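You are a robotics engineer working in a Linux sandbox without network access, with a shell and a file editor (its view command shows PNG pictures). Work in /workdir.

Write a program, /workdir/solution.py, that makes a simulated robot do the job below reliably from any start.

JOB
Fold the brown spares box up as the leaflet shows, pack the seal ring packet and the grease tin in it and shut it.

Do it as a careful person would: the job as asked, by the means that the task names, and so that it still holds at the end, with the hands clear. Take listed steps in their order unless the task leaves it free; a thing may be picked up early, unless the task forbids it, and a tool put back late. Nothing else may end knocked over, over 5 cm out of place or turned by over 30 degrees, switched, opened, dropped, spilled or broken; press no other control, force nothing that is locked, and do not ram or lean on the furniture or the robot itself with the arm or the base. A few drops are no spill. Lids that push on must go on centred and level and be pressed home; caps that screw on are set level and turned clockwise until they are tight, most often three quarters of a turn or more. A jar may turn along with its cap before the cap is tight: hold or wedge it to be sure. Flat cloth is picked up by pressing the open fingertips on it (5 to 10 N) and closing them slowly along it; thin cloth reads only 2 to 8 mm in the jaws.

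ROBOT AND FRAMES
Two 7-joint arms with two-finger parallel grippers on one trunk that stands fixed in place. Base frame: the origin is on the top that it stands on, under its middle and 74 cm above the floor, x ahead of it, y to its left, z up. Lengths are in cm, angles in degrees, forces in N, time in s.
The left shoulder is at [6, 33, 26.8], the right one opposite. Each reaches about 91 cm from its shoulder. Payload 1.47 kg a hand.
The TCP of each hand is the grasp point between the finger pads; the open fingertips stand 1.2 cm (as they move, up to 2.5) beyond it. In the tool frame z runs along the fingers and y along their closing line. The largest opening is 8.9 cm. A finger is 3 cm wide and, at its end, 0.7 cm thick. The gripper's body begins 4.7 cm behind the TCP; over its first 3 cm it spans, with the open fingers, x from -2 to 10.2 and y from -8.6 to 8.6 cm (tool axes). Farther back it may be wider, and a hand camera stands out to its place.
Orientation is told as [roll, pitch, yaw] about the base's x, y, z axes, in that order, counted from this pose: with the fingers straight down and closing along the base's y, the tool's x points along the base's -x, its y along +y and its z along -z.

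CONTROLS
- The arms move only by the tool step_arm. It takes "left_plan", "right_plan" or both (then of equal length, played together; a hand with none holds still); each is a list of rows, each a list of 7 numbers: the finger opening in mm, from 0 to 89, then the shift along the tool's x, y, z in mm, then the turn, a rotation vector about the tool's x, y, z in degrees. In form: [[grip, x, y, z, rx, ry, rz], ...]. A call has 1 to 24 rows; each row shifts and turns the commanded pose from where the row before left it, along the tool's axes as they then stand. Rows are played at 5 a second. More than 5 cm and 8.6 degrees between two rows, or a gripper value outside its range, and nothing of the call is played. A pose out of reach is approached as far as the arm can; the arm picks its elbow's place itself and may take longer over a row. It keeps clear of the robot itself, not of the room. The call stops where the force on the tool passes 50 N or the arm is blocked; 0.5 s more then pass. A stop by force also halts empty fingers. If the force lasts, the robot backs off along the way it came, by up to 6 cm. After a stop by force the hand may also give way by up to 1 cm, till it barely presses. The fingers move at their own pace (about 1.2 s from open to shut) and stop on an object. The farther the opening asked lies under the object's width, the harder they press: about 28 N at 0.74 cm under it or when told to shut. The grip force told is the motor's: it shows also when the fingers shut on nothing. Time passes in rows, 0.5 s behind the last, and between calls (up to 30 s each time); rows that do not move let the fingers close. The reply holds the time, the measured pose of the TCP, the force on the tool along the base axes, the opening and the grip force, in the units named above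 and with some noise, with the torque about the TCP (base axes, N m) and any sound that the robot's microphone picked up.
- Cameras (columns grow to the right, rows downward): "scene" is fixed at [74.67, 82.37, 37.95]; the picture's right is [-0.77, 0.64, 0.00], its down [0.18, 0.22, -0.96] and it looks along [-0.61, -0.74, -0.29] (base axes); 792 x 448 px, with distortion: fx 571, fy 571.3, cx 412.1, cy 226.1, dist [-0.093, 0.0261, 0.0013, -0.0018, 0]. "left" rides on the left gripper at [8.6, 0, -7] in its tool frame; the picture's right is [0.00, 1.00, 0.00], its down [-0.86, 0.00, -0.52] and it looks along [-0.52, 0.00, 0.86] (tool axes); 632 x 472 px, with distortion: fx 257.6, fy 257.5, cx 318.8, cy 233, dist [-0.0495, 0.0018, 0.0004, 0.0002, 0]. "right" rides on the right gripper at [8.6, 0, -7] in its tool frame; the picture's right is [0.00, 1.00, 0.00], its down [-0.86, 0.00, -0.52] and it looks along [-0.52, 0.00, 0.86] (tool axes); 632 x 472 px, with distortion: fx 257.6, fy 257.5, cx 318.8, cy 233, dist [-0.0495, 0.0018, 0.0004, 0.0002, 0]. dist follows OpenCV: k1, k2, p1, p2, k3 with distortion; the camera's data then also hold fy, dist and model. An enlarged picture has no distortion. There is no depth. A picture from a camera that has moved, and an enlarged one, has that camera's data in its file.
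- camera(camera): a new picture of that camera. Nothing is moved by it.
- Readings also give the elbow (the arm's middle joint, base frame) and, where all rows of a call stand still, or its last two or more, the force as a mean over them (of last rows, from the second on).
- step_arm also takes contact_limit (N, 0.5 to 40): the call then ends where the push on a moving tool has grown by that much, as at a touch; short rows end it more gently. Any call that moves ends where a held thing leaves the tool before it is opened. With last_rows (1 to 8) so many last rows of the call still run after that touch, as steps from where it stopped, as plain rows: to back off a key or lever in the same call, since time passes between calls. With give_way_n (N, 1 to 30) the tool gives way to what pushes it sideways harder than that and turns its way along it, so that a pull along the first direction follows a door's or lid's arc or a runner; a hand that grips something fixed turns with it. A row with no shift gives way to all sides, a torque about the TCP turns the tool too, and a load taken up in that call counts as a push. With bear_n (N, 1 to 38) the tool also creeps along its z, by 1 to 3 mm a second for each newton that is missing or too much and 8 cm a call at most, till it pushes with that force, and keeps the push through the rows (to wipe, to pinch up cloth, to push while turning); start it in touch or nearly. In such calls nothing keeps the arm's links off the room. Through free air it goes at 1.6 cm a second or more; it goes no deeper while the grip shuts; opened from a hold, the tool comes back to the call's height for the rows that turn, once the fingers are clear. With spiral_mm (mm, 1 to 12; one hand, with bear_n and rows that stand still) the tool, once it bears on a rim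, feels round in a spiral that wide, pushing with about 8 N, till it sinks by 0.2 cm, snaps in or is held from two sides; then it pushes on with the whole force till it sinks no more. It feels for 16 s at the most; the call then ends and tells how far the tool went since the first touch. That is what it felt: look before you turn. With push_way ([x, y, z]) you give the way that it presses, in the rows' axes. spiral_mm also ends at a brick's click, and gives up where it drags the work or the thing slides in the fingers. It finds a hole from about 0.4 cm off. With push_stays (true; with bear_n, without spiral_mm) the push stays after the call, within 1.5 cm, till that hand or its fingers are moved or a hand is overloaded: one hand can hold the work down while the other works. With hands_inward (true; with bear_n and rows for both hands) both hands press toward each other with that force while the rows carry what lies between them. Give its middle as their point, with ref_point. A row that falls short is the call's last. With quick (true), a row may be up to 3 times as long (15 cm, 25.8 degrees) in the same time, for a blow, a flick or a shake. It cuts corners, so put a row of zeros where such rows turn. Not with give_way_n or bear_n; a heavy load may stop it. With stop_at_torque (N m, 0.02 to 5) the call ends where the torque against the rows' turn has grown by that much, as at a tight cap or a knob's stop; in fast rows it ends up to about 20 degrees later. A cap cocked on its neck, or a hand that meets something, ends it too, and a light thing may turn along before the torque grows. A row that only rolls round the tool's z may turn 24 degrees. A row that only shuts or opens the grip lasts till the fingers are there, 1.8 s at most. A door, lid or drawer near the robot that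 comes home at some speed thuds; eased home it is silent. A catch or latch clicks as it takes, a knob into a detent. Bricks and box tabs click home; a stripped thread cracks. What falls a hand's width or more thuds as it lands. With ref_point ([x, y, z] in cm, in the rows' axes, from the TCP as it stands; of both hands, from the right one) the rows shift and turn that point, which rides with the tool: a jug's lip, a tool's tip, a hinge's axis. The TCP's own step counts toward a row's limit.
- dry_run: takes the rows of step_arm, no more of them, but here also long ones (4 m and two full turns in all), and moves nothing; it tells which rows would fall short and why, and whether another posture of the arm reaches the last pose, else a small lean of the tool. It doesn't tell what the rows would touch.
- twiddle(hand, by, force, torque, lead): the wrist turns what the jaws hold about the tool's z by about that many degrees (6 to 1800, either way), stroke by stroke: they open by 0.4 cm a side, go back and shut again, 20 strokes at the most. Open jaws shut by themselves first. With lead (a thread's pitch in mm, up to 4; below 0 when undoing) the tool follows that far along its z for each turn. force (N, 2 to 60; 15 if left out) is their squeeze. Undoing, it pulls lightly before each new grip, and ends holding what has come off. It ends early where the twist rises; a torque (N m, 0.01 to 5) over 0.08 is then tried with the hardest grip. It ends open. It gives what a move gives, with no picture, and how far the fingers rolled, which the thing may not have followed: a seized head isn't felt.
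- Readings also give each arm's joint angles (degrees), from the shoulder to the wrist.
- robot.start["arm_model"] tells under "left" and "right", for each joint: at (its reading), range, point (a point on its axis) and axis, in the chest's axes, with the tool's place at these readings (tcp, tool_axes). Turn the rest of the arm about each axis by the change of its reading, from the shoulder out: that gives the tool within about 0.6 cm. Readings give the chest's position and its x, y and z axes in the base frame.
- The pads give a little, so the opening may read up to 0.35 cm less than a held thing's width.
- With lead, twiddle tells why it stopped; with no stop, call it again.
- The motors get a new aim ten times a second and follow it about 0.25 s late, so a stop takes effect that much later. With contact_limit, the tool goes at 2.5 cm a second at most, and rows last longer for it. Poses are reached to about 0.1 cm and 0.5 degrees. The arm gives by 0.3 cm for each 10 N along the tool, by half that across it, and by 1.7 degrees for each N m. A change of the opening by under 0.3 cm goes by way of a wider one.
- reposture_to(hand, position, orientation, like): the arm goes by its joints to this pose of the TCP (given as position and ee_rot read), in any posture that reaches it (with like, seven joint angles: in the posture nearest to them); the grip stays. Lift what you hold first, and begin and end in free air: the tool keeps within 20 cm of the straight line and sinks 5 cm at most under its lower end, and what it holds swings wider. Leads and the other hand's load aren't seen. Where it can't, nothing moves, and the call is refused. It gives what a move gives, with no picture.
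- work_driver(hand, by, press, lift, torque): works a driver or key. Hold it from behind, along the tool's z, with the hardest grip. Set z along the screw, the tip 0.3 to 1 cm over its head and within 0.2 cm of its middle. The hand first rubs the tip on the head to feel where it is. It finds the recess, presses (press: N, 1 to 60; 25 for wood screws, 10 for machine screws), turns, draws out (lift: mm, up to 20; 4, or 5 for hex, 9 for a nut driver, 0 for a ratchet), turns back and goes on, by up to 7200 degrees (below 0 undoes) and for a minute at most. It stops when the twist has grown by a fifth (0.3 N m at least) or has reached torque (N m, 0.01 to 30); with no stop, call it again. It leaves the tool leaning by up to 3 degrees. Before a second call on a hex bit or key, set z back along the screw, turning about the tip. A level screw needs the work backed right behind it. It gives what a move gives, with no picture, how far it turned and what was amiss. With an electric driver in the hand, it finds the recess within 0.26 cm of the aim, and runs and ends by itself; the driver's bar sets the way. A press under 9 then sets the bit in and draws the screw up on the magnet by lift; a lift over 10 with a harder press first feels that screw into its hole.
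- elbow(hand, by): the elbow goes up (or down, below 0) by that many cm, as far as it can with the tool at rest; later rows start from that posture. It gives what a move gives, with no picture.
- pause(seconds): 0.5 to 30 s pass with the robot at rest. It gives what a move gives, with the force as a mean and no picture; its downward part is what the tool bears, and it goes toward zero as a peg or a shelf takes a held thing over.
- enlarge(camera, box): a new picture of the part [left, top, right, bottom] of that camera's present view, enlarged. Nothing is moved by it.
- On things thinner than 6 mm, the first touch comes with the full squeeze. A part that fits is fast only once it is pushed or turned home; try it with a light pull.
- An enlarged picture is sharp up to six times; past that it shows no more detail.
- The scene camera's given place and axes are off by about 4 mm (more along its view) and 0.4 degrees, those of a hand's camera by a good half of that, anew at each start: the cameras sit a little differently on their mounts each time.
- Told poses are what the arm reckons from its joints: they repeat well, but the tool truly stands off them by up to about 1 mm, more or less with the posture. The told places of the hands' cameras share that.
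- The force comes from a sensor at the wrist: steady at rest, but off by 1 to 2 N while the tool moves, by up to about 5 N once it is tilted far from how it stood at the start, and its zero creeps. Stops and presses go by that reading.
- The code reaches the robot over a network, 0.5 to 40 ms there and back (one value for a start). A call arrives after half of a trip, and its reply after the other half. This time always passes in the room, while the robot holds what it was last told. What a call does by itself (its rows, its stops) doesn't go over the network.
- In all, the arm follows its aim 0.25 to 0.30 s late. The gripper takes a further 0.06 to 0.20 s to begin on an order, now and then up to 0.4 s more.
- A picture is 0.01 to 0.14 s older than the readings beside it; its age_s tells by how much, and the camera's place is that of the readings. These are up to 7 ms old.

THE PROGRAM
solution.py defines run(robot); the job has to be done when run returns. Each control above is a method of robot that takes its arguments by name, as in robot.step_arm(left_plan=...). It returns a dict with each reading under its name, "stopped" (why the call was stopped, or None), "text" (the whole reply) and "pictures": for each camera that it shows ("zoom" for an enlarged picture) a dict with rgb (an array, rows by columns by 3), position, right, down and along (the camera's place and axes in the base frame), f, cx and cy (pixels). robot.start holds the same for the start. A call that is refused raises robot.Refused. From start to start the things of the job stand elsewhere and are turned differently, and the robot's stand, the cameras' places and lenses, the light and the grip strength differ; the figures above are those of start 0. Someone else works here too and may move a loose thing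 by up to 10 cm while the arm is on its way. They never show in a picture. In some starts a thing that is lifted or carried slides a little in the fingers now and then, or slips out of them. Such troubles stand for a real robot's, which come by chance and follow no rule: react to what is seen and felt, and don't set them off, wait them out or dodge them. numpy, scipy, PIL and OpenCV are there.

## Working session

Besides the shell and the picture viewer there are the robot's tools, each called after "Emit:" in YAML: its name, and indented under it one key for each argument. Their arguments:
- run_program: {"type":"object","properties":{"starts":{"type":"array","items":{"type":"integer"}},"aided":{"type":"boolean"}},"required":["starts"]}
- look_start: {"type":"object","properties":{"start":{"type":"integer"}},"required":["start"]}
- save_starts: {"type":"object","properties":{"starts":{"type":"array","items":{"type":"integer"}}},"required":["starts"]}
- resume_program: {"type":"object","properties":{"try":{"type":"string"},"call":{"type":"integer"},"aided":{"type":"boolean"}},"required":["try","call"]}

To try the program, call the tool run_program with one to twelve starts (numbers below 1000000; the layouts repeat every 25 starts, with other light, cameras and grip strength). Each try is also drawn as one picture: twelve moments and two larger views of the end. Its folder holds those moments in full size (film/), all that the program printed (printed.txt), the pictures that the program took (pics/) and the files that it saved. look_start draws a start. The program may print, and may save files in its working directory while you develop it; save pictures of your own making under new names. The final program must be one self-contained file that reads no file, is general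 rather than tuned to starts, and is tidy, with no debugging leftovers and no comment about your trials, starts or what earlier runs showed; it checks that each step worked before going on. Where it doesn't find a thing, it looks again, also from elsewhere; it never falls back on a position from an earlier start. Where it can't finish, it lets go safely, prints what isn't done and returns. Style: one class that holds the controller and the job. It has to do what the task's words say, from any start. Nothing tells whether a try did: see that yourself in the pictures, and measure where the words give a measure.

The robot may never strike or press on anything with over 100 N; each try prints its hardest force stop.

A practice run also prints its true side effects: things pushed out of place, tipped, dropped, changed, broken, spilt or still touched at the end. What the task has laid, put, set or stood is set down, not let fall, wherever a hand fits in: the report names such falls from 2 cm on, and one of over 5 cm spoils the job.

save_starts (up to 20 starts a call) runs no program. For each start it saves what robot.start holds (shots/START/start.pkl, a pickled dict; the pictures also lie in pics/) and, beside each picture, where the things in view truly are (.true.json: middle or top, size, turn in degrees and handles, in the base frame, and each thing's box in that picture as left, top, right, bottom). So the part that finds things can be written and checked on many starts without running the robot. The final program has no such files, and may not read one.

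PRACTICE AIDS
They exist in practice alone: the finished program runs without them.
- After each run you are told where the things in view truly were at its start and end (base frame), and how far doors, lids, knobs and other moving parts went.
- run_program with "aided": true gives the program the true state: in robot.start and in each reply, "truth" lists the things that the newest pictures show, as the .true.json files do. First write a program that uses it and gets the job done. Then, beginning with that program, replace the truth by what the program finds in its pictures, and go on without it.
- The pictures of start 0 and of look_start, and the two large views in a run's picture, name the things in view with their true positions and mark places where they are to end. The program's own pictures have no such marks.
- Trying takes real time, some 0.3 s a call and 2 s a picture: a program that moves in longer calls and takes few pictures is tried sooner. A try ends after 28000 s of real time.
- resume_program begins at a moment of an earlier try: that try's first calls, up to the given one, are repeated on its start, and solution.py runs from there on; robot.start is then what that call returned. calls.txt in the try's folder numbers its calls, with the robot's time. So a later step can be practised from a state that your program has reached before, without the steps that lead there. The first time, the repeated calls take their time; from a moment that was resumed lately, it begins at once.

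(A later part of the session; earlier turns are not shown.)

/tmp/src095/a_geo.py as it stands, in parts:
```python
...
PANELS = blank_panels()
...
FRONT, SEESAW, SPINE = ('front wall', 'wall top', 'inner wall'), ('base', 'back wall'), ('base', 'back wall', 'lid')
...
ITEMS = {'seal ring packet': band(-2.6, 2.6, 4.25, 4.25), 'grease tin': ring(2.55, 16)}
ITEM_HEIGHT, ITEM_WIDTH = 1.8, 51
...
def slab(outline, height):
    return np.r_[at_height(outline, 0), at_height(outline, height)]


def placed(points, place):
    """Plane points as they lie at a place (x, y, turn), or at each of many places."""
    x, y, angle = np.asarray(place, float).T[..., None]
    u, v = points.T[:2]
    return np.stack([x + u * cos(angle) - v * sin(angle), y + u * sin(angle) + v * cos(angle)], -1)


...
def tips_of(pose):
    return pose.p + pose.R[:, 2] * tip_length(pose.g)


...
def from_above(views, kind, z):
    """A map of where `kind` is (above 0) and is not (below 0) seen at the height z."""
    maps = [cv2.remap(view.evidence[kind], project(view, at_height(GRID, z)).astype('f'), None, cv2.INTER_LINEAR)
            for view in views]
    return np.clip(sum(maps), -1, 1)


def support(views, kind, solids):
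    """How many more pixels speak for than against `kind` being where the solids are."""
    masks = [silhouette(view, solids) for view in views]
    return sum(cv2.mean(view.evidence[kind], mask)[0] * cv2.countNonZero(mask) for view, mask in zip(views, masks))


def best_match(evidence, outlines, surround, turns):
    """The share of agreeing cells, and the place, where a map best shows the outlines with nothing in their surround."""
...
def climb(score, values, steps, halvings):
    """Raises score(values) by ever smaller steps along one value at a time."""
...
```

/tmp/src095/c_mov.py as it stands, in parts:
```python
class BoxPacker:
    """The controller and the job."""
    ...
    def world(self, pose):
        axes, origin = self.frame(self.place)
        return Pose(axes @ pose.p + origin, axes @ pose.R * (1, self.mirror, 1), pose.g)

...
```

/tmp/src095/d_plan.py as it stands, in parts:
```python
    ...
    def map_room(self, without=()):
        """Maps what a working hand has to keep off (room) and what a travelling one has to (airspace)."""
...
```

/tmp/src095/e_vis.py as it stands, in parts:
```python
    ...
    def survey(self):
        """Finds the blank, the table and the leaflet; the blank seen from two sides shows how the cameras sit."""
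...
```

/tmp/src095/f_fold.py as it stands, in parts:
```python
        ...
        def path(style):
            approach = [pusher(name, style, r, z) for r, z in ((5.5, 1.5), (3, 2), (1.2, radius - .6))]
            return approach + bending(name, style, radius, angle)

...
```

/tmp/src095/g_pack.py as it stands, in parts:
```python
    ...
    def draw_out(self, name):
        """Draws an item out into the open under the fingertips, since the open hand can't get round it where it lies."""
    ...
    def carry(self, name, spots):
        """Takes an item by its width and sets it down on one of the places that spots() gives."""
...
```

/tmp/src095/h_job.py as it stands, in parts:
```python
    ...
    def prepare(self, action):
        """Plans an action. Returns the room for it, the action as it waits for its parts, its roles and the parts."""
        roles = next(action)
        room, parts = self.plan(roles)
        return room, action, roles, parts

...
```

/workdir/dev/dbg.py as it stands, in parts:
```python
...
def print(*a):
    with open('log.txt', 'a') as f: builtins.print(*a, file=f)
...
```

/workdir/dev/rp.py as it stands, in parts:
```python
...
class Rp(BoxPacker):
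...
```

View /tmp/a.png

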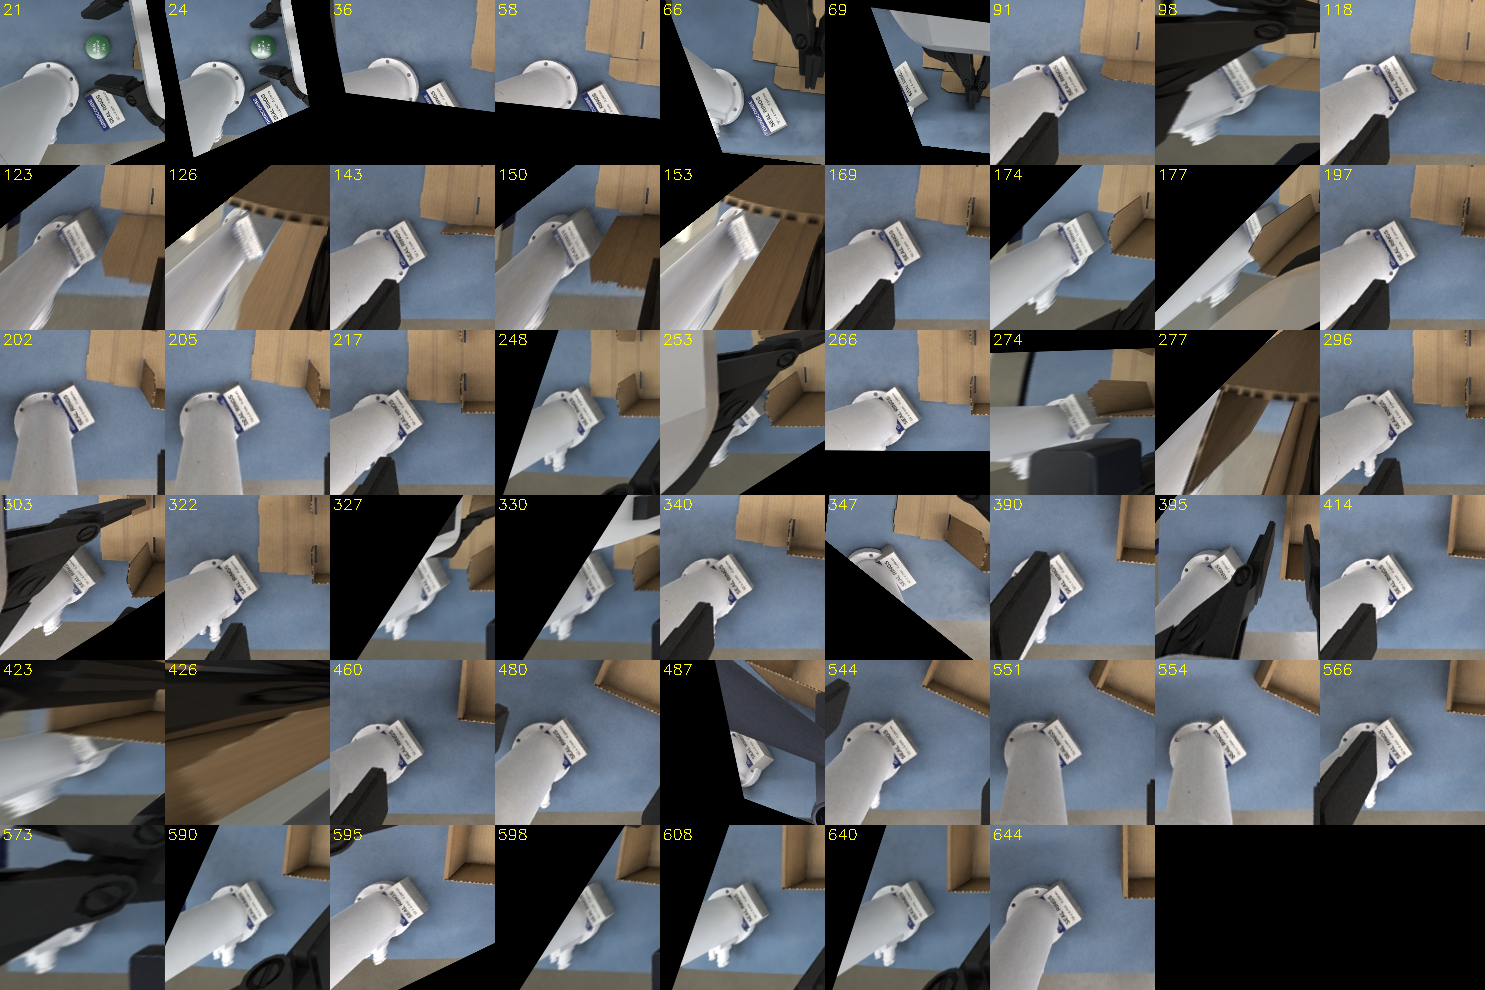

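```bash
cd /workdir && cat > /tmp/t3.py <<'E'
import sys; sys.path.insert(0,'/workdir/dev')
from rp import *
b=Rp('095_start188'); b.survey()
name='seal ring packet'; outline=ITEMS[name]
tiles=[]
for cs in [(640,),(644,),(648,),(654,),(658,),(662,),(644,648,654,658),(205,),(554,),(608,),(347,),(174,)]:
    views=sum((b.views(c) for c in cs),[])
    ev=from_above(views,name,ITEM_HEIGHT)*b.table
    share,place=best_match(ev,[outline],[outline*1.4],range(0,180,10))
    p=climb(lambda at: support(views, name, [slab(placed(outline, at), ITEM_HEIGHT)]), place, (.4, .4, 4), 3)
    print(cs,round(share,2),place,np.round(p,1))
    im=cv2.resize(((ev[60:150,200:280][::-1,::-1]+1)*127).astype('u1'),None,fx=3,fy=3,interpolation=0); tiles.append(im)
from PIL import Image
Image.fromarray(np.vstack([np.hstack(tiles[:6]),np.hstack(tiles[6:])])).save('/tmp/a.png')
E
python3 /tmp/t3.py; cat src/d_plan.py
```

```text
(640,) 0.42 [ 50.  -1. 170.] [ 49.2  -1.6 178. ]
(644,) 0.33 [ 9.  27.5 40. ] [ 8.  28.7 34. ]
(648,) 0.35 [ 8.5 28.  40. ] [ 8.2 28.2 34.5]
(654,) 0.31 [ 9.  28.5 30. ] [ 8.2 28.1 35. ]
(658,) 0.37 [ 8.5 27.5 30. ] [ 7.8 28.6 35. ]
(662,) 0.34 [ 8.5 27.5 30. ] [ 7.8 28.5 38. ]
(644, 648, 654, 658) 0.42 [ 8.5 28.  30. ] [ 8.2 28.3 34. ]
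(205,) 0.48 [ 9.5 27.5 30. ] [ 9.  27.4 29. ]
(554,) 0.48 [31. -4.  0.] [31.4 -5.2  4. ]
(608,) 0.35 [ 9.  27.5 30. ] [ 8.2 28.5 32. ]
(347,) 0.33 [29. 18. 80.] [29.  18.9 81. ]
(174,) 0.26 [40.   0.5  0. ] [40.2 -2.4 -4. ]
    # ---- Planning ----

    def heights(self, without):
        """A map of the heights of all that stands on the table, but for the box and the named items."""
        feet = np.min([length(GRID - arm.foot) for arm in self.arm.values()], 0)
        items = {name: covered([placed(ITEMS[name], place)]) for name, place in self.items.items() if place is not None}
        doubtful = (feet > 20) & np.all([distance_to(item) > 9 for item in items.values()], 0)
        height = np.maximum(self.clutter * doubtful, 1.5 * (feet < FLANGE))
        for name in items.keys() - set(without):
            height[items[name]] = ITEM_HEIGHT + 1
        if self.leaflet is not None:
            board = covered([placed(LEAFLET, self.leaflet)])
            height[covered([placed(LEAFLET_FOOT, self.leaflet)])] = 1
            height[board] = .5 + LEAFLET_SLOPE * (GRID[board] - self.leaflet[:2]) @ turn(Z, self.leaflet[2])[:2, 1]
            if sin(self.leaflet[2]) < 0:  # the leaflet stands ahead of the robot, so a wall may be behind it
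                height[GRID[..., 0] > GRID[self.table][:, 0].max() - 2] = len(LEVELS)
        return height

    def box_points(self, changed=()):
        """Points all over the box as it is folded now, or with some creases changed."""
        frames = panel_frames({**self.angle, **dict(changed)})
        return np.concatenate([at_height(SAMPLES[name], CARD) @ frames[name][0].T + frames[name][1] for name in PANELS])

    def raised_points(self, creases=()):
        """Points all over the card that stands off the table, now or while the named creases are folded on."""
        points = np.concatenate([self.box_points({name: max(angle, self.angle[name]) for name in creases})
                                 for angle in (20, 55, 90, 130)[:4 if creases else 1]])
        return np.unique(np.r_[points[points[:, 2] > 3 * CARD].round(1), [-RIM * Z]], axis=0)

    def posts(self):
        """Where the robot stands on the table: (x, y, radius). Flat card slips under these, raised card doesn't."""
        return np.array([(0, 0, POLE_FOOT)] + [(*arm.foot, FLANGE) for arm in self.arm.values()])

    def off_posts(self, points):
        return np.min([length(points[..., :2] - (x, y)) - radius for x, y, radius in self.posts()], 0)

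    def map_room(self, without=()):
        """Maps what a working hand has to keep off (room) and what a travelling one has to (airspace)."""
        height, (axes, origin) = self.heights(without), self.frame(self.place)
        self.room = distance_field(height)
        rocked = [zip(SEESAW, angles) for angles in ((40, 0), (0, 20), (0, 45)) if 'back wall' in self.creased]
        box = np.concatenate([self.box_points(changed) for changed in [(), *rocked]]) @ axes.T + origin
        np.maximum.at(height, cells(box), box[:, 2] + 1)
        self.airspace = distance_field(np.maximum(height, RIM + 1))

    def hover(self, pose):
        """The lowest pose straight above the given one from which the hand is free to travel."""
        balls = hand_balls(pose.g) @ pose.R.T + pose.p + LEVELS[:, None, None] * Z
        free = (free_around(self.airspace, balls) - RADII[HAND]).min(1) > 2.7
        return shifted(pose, Z * free.argmax())

    def candidates(self, hand, ways, seeds=36):
        """The best few postures in which an arm can follow each way, with their room and their balls on the way."""
        arm, fixed = self.arm[hand], np.r_[POLE_BALLS, self.body(OTHER[hand])[COLUMN]]
        paths = [[self.world(pose) for pose in way.path] for way in ways]
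        stages = list(zip(*([self.hover(path[0]), *path, self.hover(path[-1])] for path in paths)))
        which = np.repeat(range(len(ways)), seeds)
        q = self.random.uniform(*arm.limits * .8, (len(which), 7))
        q[::seeds] = self.posture(hand)
        room, track = np.full(len(q), AMPLE), np.zeros((len(q), 0, 8))
        tries = [sum(rows_needed(way.path[0], pose, 1, 8) == 1 for who, pose in self.tried if who == hand) for way in ways]
        reluctance = .5 * (np.arange(len(ways)) / len(ways) + tries)
        for k, stage in enumerate(stages):
            legs = list(zip(stages[max(0, k - 1)], stage))
            count = max(rows_needed(*leg, 5, 20) for leg in legs)
            for poses in zip(*(between(*leg, count) for leg in legs)):
                p, R, opening = (np.array(values)[which] for values in zip(*poses))
                before, (q, miss) = q, solve(arm, p, R, q, 3 if k else 22)
                room = np.min([room, clearance(arm, q, opening, self.room if k else self.airspace, fixed).min(1),
                               6 - 2000 * miss, 12 - abs(q - before).max(1) / 4 * bool(k)], 0)
            track = np.concatenate([track, np.c_[q, opening][:, None]], 1)
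            room[~elbow_up(arm, track[:, 0, :7])] = -9
            cost = abs(track[:, 0, :7] - self.posture(hand)).sum(1) / 1000 + reluctance[which]
            keep = distinct(which, q, room - cost, 6 if k == len(stages) - 1 else 14)
            which, q, room, track, cost = (values[keep[room[keep] > -1]] for values in (which, q, room, track, cost))
        balls = np.stack([arm_balls(arm, stage[:, :7], stage[:, 7]) for stage in track.transpose(1, 0, 2)], 1)
        return [Part(hand, *ways[which[i]], track[i, :1, :7], room[i], cost[i], balls[i]) for i in range(len(q))]

    def plan(self, roles):
        """Shares out two roles among the hands. Returns the least room on the way and a part for each role."""
        pairs = [(a.cost + b.cost + (a.key - b.key) ** 2, min(a.room, b.room), a, b) for hand in HANDS if all(roles)
                 for a, b in product(self.candidates(hand, roles[0]), self.candidates(OTHER[hand], roles[1]))]
        best, result = -5, (-9, None)
        for cost, room, a, b in sorted(pairs, key=lambda pair: pair[0] - pair[1]):
            if room - cost <= best:
                break
            stages = np.arange(max(len(a.balls), len(b.balls)) - 1)
            balls_a, balls_b = (part.balls[np.r_[np.minimum(stages, len(part.balls) - 2), -1]] for part in (a, b))
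            room = min(room, gap(balls_a, RADII, balls_b, RADII).min() - .5)
            if room - cost > best:
                best, result = room - cost, (room, (a, b))
        return result

    def route(self, hand, start, goal, other, direct):
        """Postures that take an arm from start to goal by straight joint moves while the other one stands at `other`."""
        arm, others, ends = self.arm[hand], np.r_[POLE_BALLS, self.body(OTHER[hand], other)], np.r_[start, goal]
        room = partial(clearance, arm, opening=self.aim[hand].g, field=self.airspace, others=others)
        at_ends, shares = room(ends), np.linspace(0, 1, 22)[:, None]

        def spare(q):
            """The room beyond what is needed. Near an end that is tight itself, less is needed."""
            near_ends = (at_ends - .5 + abs(q[:, None] - ends).max(2, keepdims=True) / 25).min(1)
            return (room(q) - np.minimum(TRAVEL_ROOM, near_ends)).min(1)

        def free(a, b):
            q = (a[:, None] * (1 - shares) + b[:, None] * shares).reshape(-1, 7)
            p = tool_of(arm, link_frames(arm, q))[0].reshape(-1, len(shares), 3)
            straight = length(p - p[:, :1] * (1 - shares) - p[:, -1:] * shares) < 17
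            level = p[..., 2] > p[:, [0, -1], 2].min(1, keepdims=True) - 4
            return (straight & level & (spare(q) > 0).reshape(level.shape)).all(1)

        if at_ends[1].min() < -1:
            return None
        if direct and free(start, goal)[0]:
            return [(hand, goal)]
        trees = [start], [goal]  # the ways that lead out from either end
        for spread in 15, 25, 40, 25, 60, 25, 40, 25, 60, 25:
            a, b = (self.random.choice([way[-1] for way in tree], 2000) for tree in trees)
            stops = self.random.normal(a + (b - a) * self.random.uniform(-.5, 1.5, (len(a), 1)).clip(0, 1), spread)
            p, R = tool_of(arm, link_frames(arm, stops))
            stops = stops[(abs(p - (24, 0, 37)) < (26, 55, 27)).all(1) & (R[:, 2, 2] < 0) & elbow_up(arm, stops)]
            stops = stops[spare(stops) > .5][:80]
            for tree in trees:
                tips = np.array([way[-1] for way in tree])
                nearest = (abs(stops[:, None] - tips).max(2) + [25 * len(way) for way in tree]).argmin(1)
                tree += [np.r_[tree[nearest[k]], [stops[k]]] for k in np.flatnonzero(free(tips[nearest], stops))]
            pairs = sorted(product(*trees), key=lambda pair: abs(pair[0][-1] - pair[1][-1]).max())[:100]
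            joined = free(*np.array([(a[-1], b[-1]) for a, b in pairs]).transpose(1, 0, 2))
            ways = [np.r_[a, b[::-1]] for (a, b), fits in zip(pairs, joined) if fits and len(a) + len(b) > 2]
            if ways:
                way = min(ways, key=lambda way: np.sqrt(abs(np.diff(way, axis=0)).max(1)).sum())
                return [(hand, posture) for posture in way[1:, None]]
        return None

    def itinerary(self, goals, direct):
        """The joint moves that bring both arms to their goals, one after the other; one may first have to make way."""
        orders = goals, goals[::-1]
        aside = ([(part.hand, part.posture), *order] for order in orders for part in
                 sorted(self.candidates(order[1][0], self.idle()), key=lambda part: part.cost - part.room)[:8:2])
        for order in chain(orders, aside):
            now, moves = {hand: self.posture(hand) for hand in HANDS}, []
            for hand, goal in order:
                leg = self.route(hand, now[hand], goal, now[OTHER[hand]], direct)
                if leg is None:
                    break
                now[hand], moves = goal, moves + leg
            else:
                return moves
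        return []

    def travel(self, parts, direct):
        """Brings the arms into the parts' postures. Returns whether they got there."""
        if any(abs(self.aim[part.hand].g - part.path[0].g) > 3 for part in parts):
            self.move({part.hand: [self.here(part.hand)._replace(g=part.path[0].g)] for part in parts})
        for hand, posture in self.itinerary([(part.hand, part.posture) for part in parts], direct):
            if abs(self.posture(hand) - posture).max() > 1:
                (p,), (R,) = tool_of(self.arm[hand], link_frames(self.arm[hand], posture))
                orientation = Rotation.from_matrix(R @ DOWN).as_euler('xyz', degrees=True)
                with suppress(self.robot.Refused):
                    self.reading = self.robot.reposture_to(hand=hand, position=p.tolist(), like=posture[0].tolist(),
                                                           orientation=orientation.tolist())
                self.take_bearings()
            if abs(self.posture(hand) - posture).max() > 12:
                return False
        return all(abs(self.posture(part.hand) - part.posture).max() <= 12 for part in parts)

    def engage(self, roles, parts=None):
        """Brings both hands to hover over the beginnings of their roles, and returns their parts."""
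        for attempt in range(6):
            if attempt or parts is None:
                parts = self.plan(roles)[1]
            self.tried += [(part.hand, part.path[0]) for part in parts or ()]
            if parts and self.travel(sorted(parts, key=lambda part: part.hand, reverse=attempt % 2), attempt < 2):
                return parts
        raise RuntimeError('the arms find no way there')

    def idle(self):
        """The role of a hand that keeps out of the way."""
        return [Way(None, [self.local(tool(np.array([27, y, 32]), yaw, opening=89))])
                for yaw in (180, 0, 90, -90) for y in (32, -32)]
```

View /tmp/a.png

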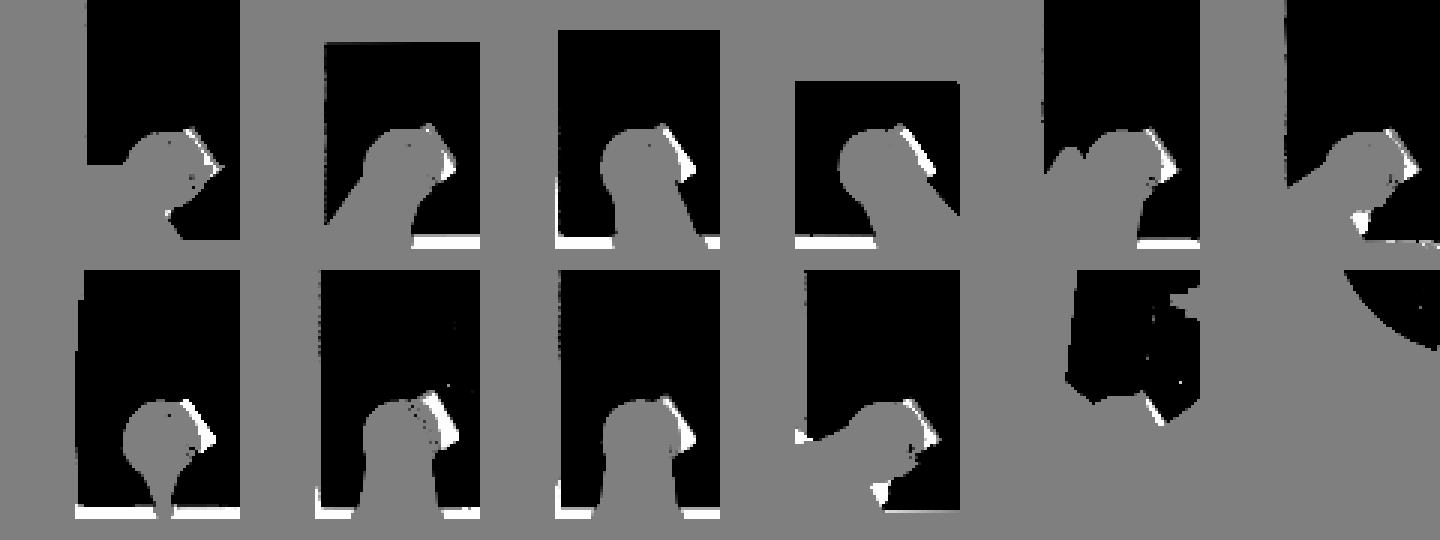

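```bash
cd /workdir && cat src/b_arm.py | sed -n 1,97p; cat dev/mk
```

```text
def distance_field(height):
    """For each level and map cell, the distance to what stands on a map of heights."""
    flat = np.array([cv2.distanceTransform((height <= z).astype('u1'), cv2.DIST_L2, 0) for z in LEVELS])
    flat = np.minimum(flat * CELL, 99) ** 2
    return np.sqrt([(flat[:k + 1] + LEVELS[k::-1, None, None] ** 2).min(0) for k in range(len(LEVELS))])


def free_around(field, points):
    return field[(np.clip(np.round(points[..., 2]).astype(int), 0, len(LEVELS) - 1), *cells(points))]


def arm_model(start, hand):
    """An arm's joints in the base frame, and its balls as they lie at the model's readings."""
    model = {key: np.array(value) for key, value in start['arm_model'][hand].items()}
    chest, axes = np.array(start['chest position']), np.array(start['chest axes'])
    arm = SimpleNamespace(at=model['at'], limits=model['range'].T, point=model['point'] @ axes + chest,
                          axis=model['axis'] @ axes / length(model['axis'])[:, None],
                          tcp=model['tcp'] @ axes + chest, R=(model['tool_axes'] @ axes).T)
    arm.foot = arm.point[0, :2]
    R, t = link_frames(arm, np.zeros((1, 7)))
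    centres = LINK_BALLS[:, 1:4] * (1, -np.sign(arm.foot[1]), 1) + np.r_[arm.foot, 0]
    arm.balls = np.einsum('bji,bj->bi', R[0, LINKS], centres - t[0, LINKS])
    return arm


def link_frames(arm, postures):
    """For each posture and link, its turn and shift from the model's readings."""
    angles, skew = (postures - arm.at)[..., None, None], np.cross(np.eye(3), arm.axis[:, None])
    R = np.eye(3) + sin(angles) * skew + (1 - cos(angles)) * (skew @ skew)
    t = arm.point - np.einsum('njab,jb->nja', R, arm.point)
    for j in range(1, 7):
        t[:, j] = t[:, j - 1] + np.einsum('nab,nb->na', R[:, j - 1], t[:, j])
        R[:, j] = R[:, j - 1] @ R[:, j]
    return R, t


def tool_of(arm, frames):
    R, t = frames
    return R[:, 6] @ arm.tcp + t[:, 6], R[:, 6] @ arm.R


def solve(arm, p, R, postures, rounds):
    """The postures nearest to the given ones that bring the tool to p and R, and by how much they miss."""
    for left in range(rounds, -1, -1):
        frames = link_frames(arm, postures)
        tcp, axes = tool_of(arm, frames)
        twist = np.cross(axes, R, axis=-2).sum(-1) / 2
        angle = np.arctan2(length(twist), ((axes * R).sum((1, 2)) - 1) / 2)
        error = np.c_[(p - tcp) / 30, twist * (angle / (length(twist) + 1e-9))[:, None]]
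        if not left:
            return postures, length(error)
        points, pivots = (np.einsum('njab,jb->nja', frames[0], vectors) for vectors in (arm.point, arm.axis))
        rates = np.concatenate([np.cross(pivots, tcp[:, None] - points - frames[1]) / 30, pivots], 2)
        step = rates @ np.linalg.solve(rates.transpose(0, 2, 1) @ rates + 1e-4 * np.eye(6), error[..., None])
        step = np.degrees(step[..., 0])
        postures = np.clip(postures + step / np.maximum(1, abs(step).max(1, keepdims=True) / 25), *arm.limits)


def arm_balls(arm, postures, opening):
    R, t = link_frames(arm, postures)
    tcp, axes = tool_of(arm, (R, t))
    return np.concatenate([np.einsum('nkab,kb->nka', R[:, LINKS], arm.balls) + t[:, LINKS],
                           hand_balls(opening) @ axes.transpose(0, 2, 1) + tcp[:, None]], 1)


def clearance(arm, postures, opening, field, others):
    """Each posture's room: to other balls, to itself (twice), in a field, over the table, behind, to the joints' ends."""
    balls = arm_balls(arm, postures, opening)
    moving, radii, upper = balls[:, MOVING], RADII[MOVING], (balls[:, UPPER_ARM], BERTHS[UPPER_ARM])
    slack = np.minimum(postures - arm.limits[0], arm.limits[1] - ELBOW_RESERVE - postures)
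    return np.c_[gap(moving, radii, others[:, :3], others[:, 3]),
                 gap(balls[:, WRIST], RADII[WRIST], *upper) - 2,
                 gap(balls[:, HAND], RADII[HAND], *upper),
                 (free_around(field, moving) - radii)[:, 2:].min(1),
                 (moving[..., 2] - radii)[:, :-4].min(1) + 1,
                 (moving[..., 0] - radii).min(1) + ROOM_BEHIND,
                 slack.min(1) / 4 - .5]


def elbow_up(arm, postures):
    """Whether the elbow stands above the fingertips. Sent into any other posture, the arm may pick one of its own."""
    heights = arm_balls(arm, postures, 89)[..., 2]
    return heights[:, ELBOW] > heights[:, -1] + 1.5


def distinct(groups, postures, merit, most):
    """The indices of the best few postures of each group that differ clearly from one another."""
    chosen = []
    for group in np.unique(groups):
        left = np.flatnonzero(groups == group)
        for _ in range(most):
            if len(left):
                chosen.append(left[merit[left].argmax()])
                left = left[abs(postures[left] - postures[chosen[-1]]).max(1) > 18]
    return np.array(chosen, int)

#!/bin/bash
# dev/mk [until-label | max attempts] [state-file] [extra.py]   |   dev/mk final
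cd /workdir; cat src/*.py > solution.py
if [ "$1" != final ]; then echo "UNTIL='$1'; STATE='$( [ -n "$2" ] && cat $2)'" >> solution.py; cat dev/dbg.py $3 >> solution.py; fi
python3 -m py_compile solution.py
```

```bash
cd /workdir && cat src/c_mov.py; sed -n 150,245p src/g_pack.py
```

```text
class BoxPacker:
    """The controller and the job."""

    def __init__(self, robot):
        self.robot, self.reading = robot, robot.start
        self.random = np.random.default_rng(0)
        self.arm = {hand: arm_model(robot.start, hand) for hand in HANDS}
        self.aim = {hand: self.measured(hand) for hand in HANDS}
        self.zero = {hand: np.zeros(3) for hand in HANDS}   # the force read in free air
        self.mount = {hand: np.zeros(3) for hand in HANDS}  # how far a camera sits off its told place
        self.white = {}                                     # each camera's colour cast
        self.place, self.mirror = np.zeros(3), 1            # of the box: x, y, turn; -1 if the lid lies to the right
        self.angle = dict.fromkeys(PANELS, 0.)
        self.creased = set()                                # the panels whose creases have been set
        self.squared = self.locked = False
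        self.clicks = 0
        self.items, self.packed = dict.fromkeys(ITEMS), set()
        self.carrier = None                                 # the hand that has taken an item
        self.slipped = set()                                # the items that were lifted and not set down
        self.leaflet = self.leaflet_home = None             # where it stands, and where it stood if it was set back
        self.table = np.ones(GRID.shape[:2], bool)
        self.bare = self.table.copy()                       # where nothing lies that isn't part of the job
        self.clutter = 34 * self.table                      # how tall the things around may be
        self.room = self.airspace = None
        self.tried = []                                     # where the hands have begun the present step so far

    # ---- Frames and readings ----

    def frame(self, place):
        return turn(Z, place[2]) * (self.mirror, 1, 1), np.r_[place[:2], 0]

    def world(self, pose):
        axes, origin = self.frame(self.place)
        return Pose(axes @ pose.p + origin, axes @ pose.R * (1, self.mirror, 1), pose.g)

    def local(self, pose):
        axes, origin = self.frame(self.place)
        return Pose((pose.p - origin) @ axes, axes.T @ pose.R * (1, self.mirror, 1), pose.g)

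    def measured(self, hand):
        R = Rotation.from_euler('xyz', self.reading[f'{hand}_ee_rot'], degrees=True).as_matrix() @ DOWN
        return Pose(np.array(self.reading[f'{hand}_position']), R, np.clip(10 * self.reading[f'{hand}_opening'], 0, 89))

    def here(self, hand):
        return self.local(self.aim[hand])

    def force(self, hand):
        return (self.reading[f'{hand}_contact_force'] - self.zero[hand]) @ self.frame(self.place)[0]

    def posture(self, hand):
        return np.array([self.reading[f'{hand}_joint angles']])

    def body(self, hand, posture=None, radii=BERTHS):
        """An arm's balls: (x, y, z, radius)."""
        posture = self.posture(hand) if posture is None else posture
        return np.c_[arm_balls(self.arm[hand], posture, self.aim[hand].g)[0], radii]

    def laden(self):
        """Whether a hand has an item by its width."""
        return self.carrier and abs(self.measured(self.carrier).g - ITEM_WIDTH) < 7

    def take_bearings(self):
        """Counts further moves from where the hands really are."""
        self.aim = {hand: self.measured(hand)._replace(g=self.aim[hand].g) for hand in HANDS}

    # ---- Moving ----

    def play(self, rows, **options):
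        """Plays up to 24 rows of poses in the base frame. Returns why the call was stopped, or None."""
        plans = {f'{hand}_plan': [] for hand in rows[0]}
        for row in rows:
            for hand, pose in row.items():
                before, self.aim[hand] = self.aim[hand], pose
                twist = Rotation.from_matrix(before.R.T @ pose.R).as_rotvec(degrees=True)
                plans[f'{hand}_plan'].append(np.r_[pose.g, 10 * (pose.p - before.p) @ before.R, twist].tolist())
        self.reading = self.robot.step_arm(**plans, **options)
        self.clicks += sum(line.count('click') for line in self.reading['text'].splitlines() if 'heard' in line)
        if self.reading['stopped']:
            self.take_bearings()
        return self.reading['stopped']

    def move(self, paths, pace=4.5, jolted=False, **options):
        """Moves the hands in step through their poses, `pace` cm a row. Returns whether a touch ended the move.

        If a jolt on the hand that holds the work down stops the move, that hand presses again and it goes on, once."""
        rows = [self.aim]
        holding = {hand: [self.here(hand)] for hand in HANDS if hand not in paths and self.force(hand)[2] > 8}
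        for k in range(max(map(len, paths.values()))):
            legs = {hand: (rows[-1][hand], self.world(path[min(k, len(path) - 1)])) for hand, path in paths.items()}
            count = max(rows_needed(*leg, pace, 8) for leg in legs.values())
            rows += [dict(zip(legs, poses)) for poses in zip(*(between(*leg, count) for leg in legs.values()))]
        for first in range(1, len(rows), 24):
            stop = self.play(rows[first:first + 24], **options) or ''
            jolt = not jolted and 'its limit' in stop and any(hand in stop for hand in holding)
            if jolt or 'held thing' in stop and (self.laden() or not self.carrier):
                if holding:
                    self.move(holding, .3)
                rest = rows[min(first + int(re.search(r'\d+', stop)[0]), len(rows) - 1):]
                return self.move({hand: [self.local(row[hand]) for row in rest] for hand in paths}, pace, jolted or jolt,
                                 **options)
            if stop and 'contact_limit' in options and 'held thing' not in stop:
                return True
            if stop:
                raise RuntimeError(stop)
            if any(length(self.measured(hand).p - self.aim[hand].p) > 1 + length(self.force(hand)) / 10 for hand in paths):
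                raise RuntimeError('an arm fell short')
        return False

    def grip(self, hand, opening):
        """Opens or shuts the fingers and returns the opening that they reach."""
        self.move({hand: [self.here(hand)._replace(g=opening)]})
        return self.measured(hand).g

    def wait(self, seconds):
        self.reading = self.robot.pause(seconds=seconds)

    def descend(self, parts, step):
        """Feels the way down to just above the first poses. Returns whether it was clear; if not, it looks again."""
        self.take_bearings()
        touched = self.move({part.hand: [shifted(part.path[0], Z * .6)] for part in parts}, contact_limit=6)
        self.take_bearings()
        self.zero = {hand: np.array(self.reading[f'{hand}_contact_force']) for hand in HANDS}
        if touched:
            self.inspect(step.creases)
        return not touched

    def nudge(self, ways, newtons, stiffness, most):
        """Steps hands along their ways till they push with this force, or have gone `most`. Returns how far they went."""
        went = 0
        for _ in range(6):
            missing = newtons + np.mean([self.force(hand) @ way for hand, way in ways.items()])
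            if abs(missing) < 1 or went >= most:
                break
            step = min(missing / stiffness, most - went)
            self.move({hand: [shifted(self.here(hand), way * step)] for hand, way in ways.items()}, .3)
            went += step
        return went

    def press(self, hand, pose, newtons):
        """Sets the fingertips down at a pose and presses straight down there."""
        self.move({hand: [shifted(pose, Z * -.1)]}, .3)
        for _ in range(5):
            excess = self.force(hand) - Z * newtons
            if abs(excess).max() < 1.8:
                break
            if self.here(hand).p[2] < pose.p[2] - 1.2 and excess[2] < -newtons / 2:
                raise RuntimeError('there is nothing firm under the fingers')
            self.move({hand: [shifted(self.here(hand), excess * (.02, .02, .025))]}, .3)

    def retreat(self):
        """Sets down what is carried, lets go of what is pinched and lifts the hands into free air."""
        if self.laden():
            with suppress(RuntimeError, self.robot.Refused):
                pose = self.here(self.carrier)
                self.move({self.carrier: [shifted(pose, -Z * tips_of(pose))]}, contact_limit=3)
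        self.carrier = None
        self.map_room()
        for _ in range(2):
            self.take_bearings()
            with suppress(RuntimeError, self.robot.Refused):
                for hand in HANDS:
                    if self.measured(hand).g > self.aim[hand].g + 1.5:
                        self.grip(hand, min(89, self.measured(hand).g + 22))
                tops = {hand: self.local(self.hover(self.aim[hand])) for hand in HANDS}
                if any(tops[hand].p[2] > self.aim[hand].p[2] + .5 for hand in HANDS):
                    self.move({hand: [tops[hand]] for hand in HANDS}, 2)
                return

        part, _ = yield [ways, self.idle()]
        self.pinch(part)
        self.move({part.hand: [pose._replace(g=0) for pose in part.path[2:]]}, 1.2)
        self.grip(part.hand, part.path[0].g)
        inside = {name: self.in_box_frame(self.items[name]) for name in self.packed}
        self.place = place
        self.items.update({name: self.in_base_frame(spot) for name, spot in inside.items()})

    def lying(self, points, places):
        """Points of the box frame in the base frame, with the box at a place or at each of many."""
        return at_height(placed(points * (self.mirror, 1, 1), places), points[:, 2])

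    def card_off_posts(self, places, creases=()):
        """How far the raised card keeps off where the robot stands, with the box at these places."""
        (x, y), angle = np.moveaxis(self.posts()[:, :2] - places[..., None, :2], -1, 0), places[..., 2:]
        posts = np.stack([(x * cos(angle) + y * sin(angle)) * self.mirror, y * cos(angle) - x * sin(angle)], -1)
        return (KDTree(self.raised_points(creases)[:, :2]).query(posts)[0] - self.posts()[:, 2]).min(-1)

    def well_placed(self, places, creases, margin=0):
        """Whether at these places the box stands firmly on the table and is free to be folded."""
        free = self.card_off_posts(places, creases) > .4 + margin
        firm = self.table[cells(places[..., None, :2] + ring(5.5 + margin, 4))].all(-1)
        weight = self.lying(self.box_points().mean(0, keepdims=True), places)[..., :2]
        return free & firm & self.table[cells(weight + ring(2.8 + margin, 4))].all(-1)

    def swept(self, place):
        """The map cells that the box passes over on its way to a place."""
        return covered(self.lying(self.box_points(), np.linspace(self.place, place, 5)))

    def clear_of(self, swept, name):
        at = self.items[name]
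        return at is None or name in self.packed or distance_to(swept)[cells(placed(ITEMS[name], at))].min() > 1.2

    def likely_places(self, step):
        """The places that the box can be brought to, where it is well placed and the hands alone would have room."""
        def hand_fits(pose):
            balls = self.lying(hand_balls(pose.g) @ pose.R.T + pose.p, places)
            room = (free_around(field, balls) - RADII[HAND]).min(1), gap(balls, RADII[HAND], fixed[:, :3], fixed[:, 3])
            return (np.minimum(*room) > ENOUGH) | (pose.p[2] > 30)

        height, card = self.heights(ITEMS), at_height(rim_of(self.box_points()), 0)
        field, off_things = distance_field(height), distance_to((height > 0) & (self.off_posts(GRID) > 0))
        fixed = np.concatenate([POLE_BALLS[:8]] + [self.body(hand)[:3] for hand in HANDS])
        places = np.array(list(product(np.arange(11, 36, .75), range(-45, 46, 3), self.home()[2] + np.arange(-42, 43, 6))))
        places = places[self.well_placed(places, step.creases, .7)]
        tight = min(.5, self.card_off_posts(self.place))
        for share in 1, .8, .6, .4, .2:
            on_the_way = self.place + (places - self.place) * share
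            places = places[(self.card_off_posts(on_the_way) > tight) &
                            (off_things[cells(self.lying(card, on_the_way))].min(1) >= share)]
        for ways in filter(None, next(step.action())):
            places = places[np.any([np.all(list(map(hand_fits, way.path)), 0) for way in ways], 0)]
        return places

    def better_place(self, step, room):
        """A place of the box where the arms have clearly more room for a step than here, or None."""
        here, best, places = self.place, (room + .5, None), self.likely_places(step)
        cost = abs(places - self.home()) @ (.5, .3, .08) + abs(places - here) @ (.1, .1, .02)
        card = self.lying(self.box_points()[::7], places)
        for name, at in self.items.items():
            if at is not None and name not in self.packed:
                cost += 1.5 * (length(card - at * (1, 1, 0)).min(1) < ITEMS[name].max() + 3)
        for _ in places[:16]:
            place = places[cost.argmin()]
            aside = [name for name in ITEMS if name in self.packed or not self.clear_of(self.swept(place), name)]
            self.place = place
            self.map_room(aside)
            room, self.place = self.prepare(step.action())[0], here
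            cost += np.interp(abs(places - place) @ (.5, .3, .1), (0, .1, 2), (99, min(3, AMPLE - room), 0))
            if room > best[0]:
                best = room, place
            if room > 2 * ENOUGH:
                break
        self.map_room()
        return best[1]

    def parking(self, name, swept):
        """Places on the bare table where an item is handy, and well out of the box's way."""
        merit = (12 * self.leeway(name, swept).clip(max=2.5) + 4 * (self.off_tall() - ITEMS[name].max()).clip(max=7.5)
                 + distance_to(swept).clip(max=15) / 2 - length(GRID - self.items[name][:2]) / 25
                 - abs(GRID[..., 0] - 30).clip(14) / 4 - length(GRID).clip(52) / 3)
        spots, least = [], merit.max() - 6
        while len(spots) < 4 and merit.max() > least:
            spots.append(GRID.reshape(-1, 2)[merit.argmax()])
            merit -= np.interp(length(GRID - spots[-1]), (8, 40), (6, 0))
        return [self.in_box_frame(np.r_[spot, yaw]) for spot in spots for yaw in (0, 90, 180, 270)]

    def move_box(self, place):
        """Clears the items out of the way and brings the box to a place."""
        swept = self.swept(place)
        steps = [Step(f'set the {name} aside', partial(self.clear_of, swept, name),
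                      partial(self.carry, name, partial(self.parking, name, swept)), item=name)
                 for name in sorted(ITEMS, key=lambda name: self.items[name] is not None and self.cramped(name, 0))]
        action = partial(self.slide if self.folded(SIDES, 33) else self.drag, place)
        self.work(steps + [Step('move the box', lambda: (abs(self.place - place) < (.9, 1.2, 3)).all(), action)], 10)
```

```bash
cd /workdir && cat > /tmp/t4.py <<'E'
import sys; sys.path.insert(0,'/workdir/dev')
from rp import *
import time
b=Rp('095_start188'); b.survey()
name='seal ring packet'
b.place=np.array([22.7,6.0,180.]); 
for n in PANELS: b.angle[n]=90.
for n in SPINE: b.angle[n]=0.
b.angle['flap']=50; b.creased=set(PANELS); b.locked=True
b.items={name:np.array([8.2,28.3,34]),'grease tin':np.array([36.9,36.4,0])}
Rp.body=BoxPacker.body
b.map_room([name])
print(b.prepare(b.carry(name,partial(b.free_spots,name)))[0])
for d in 0,.5,1,1.5,2,3:
    b.items[name]=np.array([8.2,28.3,34])+d*np.array([.42,-.9,0])
    t=time.time(); room,a,roles,parts=b.prepare(b.draw_out(name)); print(d,room,len(roles[0]),time.time()-t, parts and (parts[0].hand,b.world(parts[0].path[0]).p,tips_of(b.world(parts[0].path[0])),b.world(parts[0].path[0]).R[:,2]))
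E
python3 /tmp/t4.py; grep -n "def tool\b" -A12 src/a_geo.py; grep -n "def standing" -A6 src/a_geo.py; cat dev/dbg.py
```

```text
-9
0 -9 22 0.38828349113464355 None
0.5 -9 20 0.4110128879547119 None
1 -9 14 0.351473331451416 None
1.5 -9 14 0.3017385005950928 None
2 -9 12 0.2915225028991699 None
3 -0.4667582336725058 16 0.34338831901550293 ('left', array([11., 25.,  4.]), array([ 9.5, 25.6,  2.2]), array([-0.6,  0.3, -0.7]))
165:def tool(tips, yaw, lean=(0, 0), opening=0, leading=0 * X):
166-    """The pose with the fingertips at `tips`, the camera toward `yaw` and the wrist leaning toward +u and +v.
167-
168-    With `leading`, `tips` is the narrow side of the fingertips that faces that way, not their middle."""
169-    R = turn((-lean[1], lean[0], 0), 1) @ turn(Z, yaw + 180) @ DOWN
170-    return Pose(tips - R @ (1.5 * np.sign(R[:, 0] @ leading), 0, tip_length(opening)), R, opening)
171-
172-
173-def standing(pose):
174-    """The pose raised so that the lowest corner of the fingertips is where their middle was."""
175-    return shifted(pose, Z * (1.5 * abs(pose.R[2, 0]) + .65 * abs(pose.R[2, 1])))
176-
177-
173:def standing(pose):
174-    """The pose raised so that the lowest corner of the fingertips is where their middle was."""
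175-    return shifted(pose, Z * (1.5 * abs(pose.R[2, 0]) + .65 * abs(pose.R[2, 1])))
176-
177-
178-def shifted(pose, by):
179-    return pose._replace(p=pose.p + by)

import pickle, time, base64, zlib, builtins, traceback
np.set_printoptions(precision=1, suppress=True, linewidth=200)
def print(*a):
    with open('log.txt', 'a') as f: builtins.print(*a, file=f)
def short(n): return {'flap':'FL','front wall':'FW','far wing':'fG','near wing':'nG'}.get(n) or ''.join(w[0] if w in('far','near') else w[0].upper() for w in n.split())
KEEP='slipped squared white mount place mirror angle creased locked clicks items packed leaflet leaflet_home table clutter bare'.split()
class Counting:
    def __init__(s, robot, n): s.r, s.n, s.truth, s.shots = robot, n, {}, []; s.start, s.Refused = robot.start, robot.Refused
    def __getattr__(s, name):
        def call(**kw):
            s.n += 1
            try: r = getattr(s.r, name)(**kw)
            except s.Refused as e: s.n -= 1; print('   refused', s.n, kw.get('hand'), np.round(kw.get('like',0)), str(e)[:70]); raise
            t = r.get('truth') or []
            for x in (t.get('things') if isinstance(t, dict) else t): s.truth[x['name'].replace('brown spares box', '').strip() or 'box'] = x
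            for k, x in s.truth.items():
                if 'centre' in x and 'now' not in x and k not in ('box', 'inside', *ITEMS):
                    c = np.r_[x['centre'], x.get('yaw', 0) / 5]; o = s.__dict__.setdefault('was', {}).setdefault(k, c)
                    if abs(c - o).max() > .25: print('   BUMP', s.n, k, c - o, name, kw.get('hand'), *[np.array(q[h + '_joint angles']) for h in HANDS if kw.get('hand', h) == h for q in (s.__dict__.get('last', s.start), r) if 'left_position' in q]); s.was[k] = c
            prev = s.__dict__.get('last', s.start)
            if 'left_position' in r: s.last = r
            if r.get('stopped') and kw.get('contact_limit') != 3: print('   STOP', s.n, name, r['stopped'][:110], *[h[0] + str(np.array(r[h + '_contact_force'])) + 'z%.1f' % r[h + '_position'][2] for h in HANDS], *([np.array(r[kw['hand'] + '_joint angles']), np.array(kw['like'])] if 'like' in kw else []))
            if 'like' in kw and abs(np.array(r[kw['hand'] + '_joint angles']) - kw['like']).max() > 12: print('   DEV', s.n, kw['hand'], np.array(prev[kw['hand'] + '_joint angles']).round(), np.round(kw['like']), np.array(r[kw['hand'] + '_joint angles']).round())
            if 'short' in r['text']: print('   SHORT', s.n, [l[-75:] for l in r['text'].split('\n') if 'short' in l][:1])
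            for l in r['text'].split('\n'):
                if 'heard' in l: print('   ', l)
            if name == 'camera': s.shots.append(r['pictures'][kw['camera']])
            return r
        return call
class Dbg(BoxPacker):
    def __init__(s, robot):
        st = pickle.loads(zlib.decompress(base64.b64decode(STATE))) if STATE else None
        r = Counting(robot, st['n'] if st else 0)
        if st: r.start = {**st['start'], **st['reading'], **{k:v for k,v in robot.start.items() if k!='arm_model'}}
        BoxPacker.__init__(s, r); s.inside = False; s.t0=time.time()
        if st: s.__dict__.update({k:v for k,v in st['state'].items() if v is not None})
        s.resumed = bool(st)
        if st and 'clutter' not in st['state']: s.clutter = 15 * (s.unknown & ~s.table)
        if st and 'creased' not in st['state']:
            s.creased = {n for n in PANELS if s.angle[n] > 60}; s.robot.truth = st['truth']; s.angle.update(s.true_angles())
    def true_angles(s):
        T = s.robot.truth; m = {'far': 'right', 'near': 'left'} if s.mirror > 0 else {'far': 'left', 'near': 'right'}
        name = lambda n: ' '.join(m.get(w, {'wing': 'lid wing', 'flap': 'lid flap'}.get(w, w)) for w in n.split())
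        A = {n: T[name(n)]['now'] for n in PANELS if name(n) in T}; A['base'] = T.get('box', {}).get('tilt', 0)
        if 'back wall' in A: A['back wall'] -= A['base']
        return A if T else {}
    def true_place(s):
        T = s.robot.truth
        if 'back wall' not in T: return np.full(3, np.nan)
        a = heading(T['back wall']['axis']); a = (a + 90) % 360 - 90
        return np.r_[placed(np.array([[0, -9.65]]), np.r_[T['back wall']['pivot'][:2], a])[0], a]
    def report(s):
        A = s.true_angles(); T = s.robot.truth; old = getattr(s, 'old', {})
        show = [n for n in PANELS if (abs(A.get(n, s.angle[n]) - old.get(n, (0,0))[0]) > 3 or abs(s.angle[n] - old.get(n, (0,0))[1]) > 6)]
        s.old = {**old, **{n: (A.get(n, s.angle[n]), s.angle[n]) for n in show}}
        items = [n[0] + ('?' if p is None else str(p[:2] - T[n]['centre'][:2])) for n, p in s.items.items() if p is None or n in T and length(p[:2] - T[n]['centre'][:2]) > .5]
        print('  #%d t%.0f' % (s.robot.n, s.reading['t']), s.place, 'err', s.place - s.true_place(), ' '.join('%s=%.0f/%.0f' % (short(n), s.angle[n], A.get(n, np.nan)) for n in show), *items)
        keep = lambda d: {k: v for k, v in d.items() if k not in ('pictures', 'truth')}
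        open('s%d.st' % s.robot.n, 'wb').write(base64.b64encode(zlib.compress(pickle.dumps(dict(n=s.robot.n, start=keep(s.robot.start), reading=keep(s.reading), truth=T, state={k: getattr(s, k, None) for k in KEEP})))))
    def survey(s):
        if s.resumed: return s.white or s.inspect(())
        BoxPacker.survey(s); print('table', GRID[s.table].min(0), GRID[s.table].max(0), 'leaflet', s.leaflet, list(s.items.values())); s.report()
    def inspect(s, *a):
        s.inside = False; prior = pickle.loads(pickle.dumps({k: getattr(s, k, None) for k in KEEP}))
        try: BoxPacker.inspect(s, *a)
        finally:
            s.report()
            shots=[{**x,'rgb':cv2.imencode('.jpg',x['rgb'],[cv2.IMWRITE_JPEG_QUALITY,97,cv2.IMWRITE_JPEG_SAMPLING_FACTOR,cv2.IMWRITE_JPEG_SAMPLING_FACTOR_444])[1]} for x in s.robot.shots[-2:]]; s.robot.shots.clear()
            open('v%d.vw' % s.robot.n, 'wb').write(zlib.compress(pickle.dumps(dict(prior=prior, creases=a, shots=shots, angles=s.true_angles(), place=s.true_place()))))
    def attempt(s, step, may_move):
        s.count = getattr(s, 'count', Counter()); s.count[step.label] += 1
        if step.label == UNTIL or str(s.count.total() - 1) == UNTIL or s.count[step.label] > (20 if 'move' in step.label else 5 if step.item else 3) or s.robot.n > 1250: raise SystemExit
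        print(step.label.upper()); s.label = step.label; BoxPacker.attempt(s, step, may_move)
    def follow_leaflet(s, v):
        a = s.leaflet; r = BoxPacker.follow_leaflet(s, v)
        if a is not None and (s.leaflet != a).any(): print('  leaflet err?', s.leaflet - a)
        return r
    def fit_box(s, *a):
        r = BoxPacker.fit_box(s, *a); s.fits = getattr(s, 'fits', [])[:3] + [r[0]]; return r
    def plan(s, *a):
        r = BoxPacker.plan(s, *a); s.last_room = r[0]; return r
    def better_place(s, step, room):
        t = time.time(); p = BoxPacker.better_place(s, step, room); print('  room %.1f -> ' % room, p, '%.1f %.0fs' % (s.last_room, time.time() - t)); return p
    def undisturbed(s, step, tol):
        n, p, b = s.robot.n + 2, s.place, s.items.get(step.item); s.fits = []; r = BoxPacker.undisturbed(s, step, tol); a = s.items.get(step.item)
        if not r: print('  disturbed', n, s.place - p, *([a if a is None else a - b] if step.item else []))
        return r
    def descend(s, parts, step):
        print('  room %.1f' % s.last_room, [(p.hand[0], p.style[0] if isinstance(p.style,tuple) and callable(p.style[-1]) else getattr(p.style,'args',p.style)) for p in parts]); r = BoxPacker.descend(s, parts, step); s.inside = r; s.seen = s.true_angles()
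        return r
    def move(s, paths, *a, **kw):
        try: return BoxPacker.move(s, paths, *a, **kw)
        finally:
            if s.inside:
                A = s.true_angles(); ch = [n for n in A if abs(A[n] - s.seen.get(n, 0)) > 2]; s.seen.update({n: A[n] for n in ch})
                print('     .', s.robot.n, *[h[0] + str(s.force(h)) for h in HANDS if h in paths or length(s.force(h)) > 2], *['g%.1f' % s.measured(h).g for h in paths if s.measured(h).g > 1], ' '.join('%s=%.0f' % (short(n), A[n]) for n in ch), s.true_place() - s.place if A else '')
def run(robot):
    b = Dbg(robot)
    try: b.run()
    except SystemExit: pass
    except Exception: print(traceback.format_exc()[-900:])
    print('END t%.0f real %.0f cpu %.0f'%(b.reading['t'],time.time()-b.t0,time.process_time()))
```

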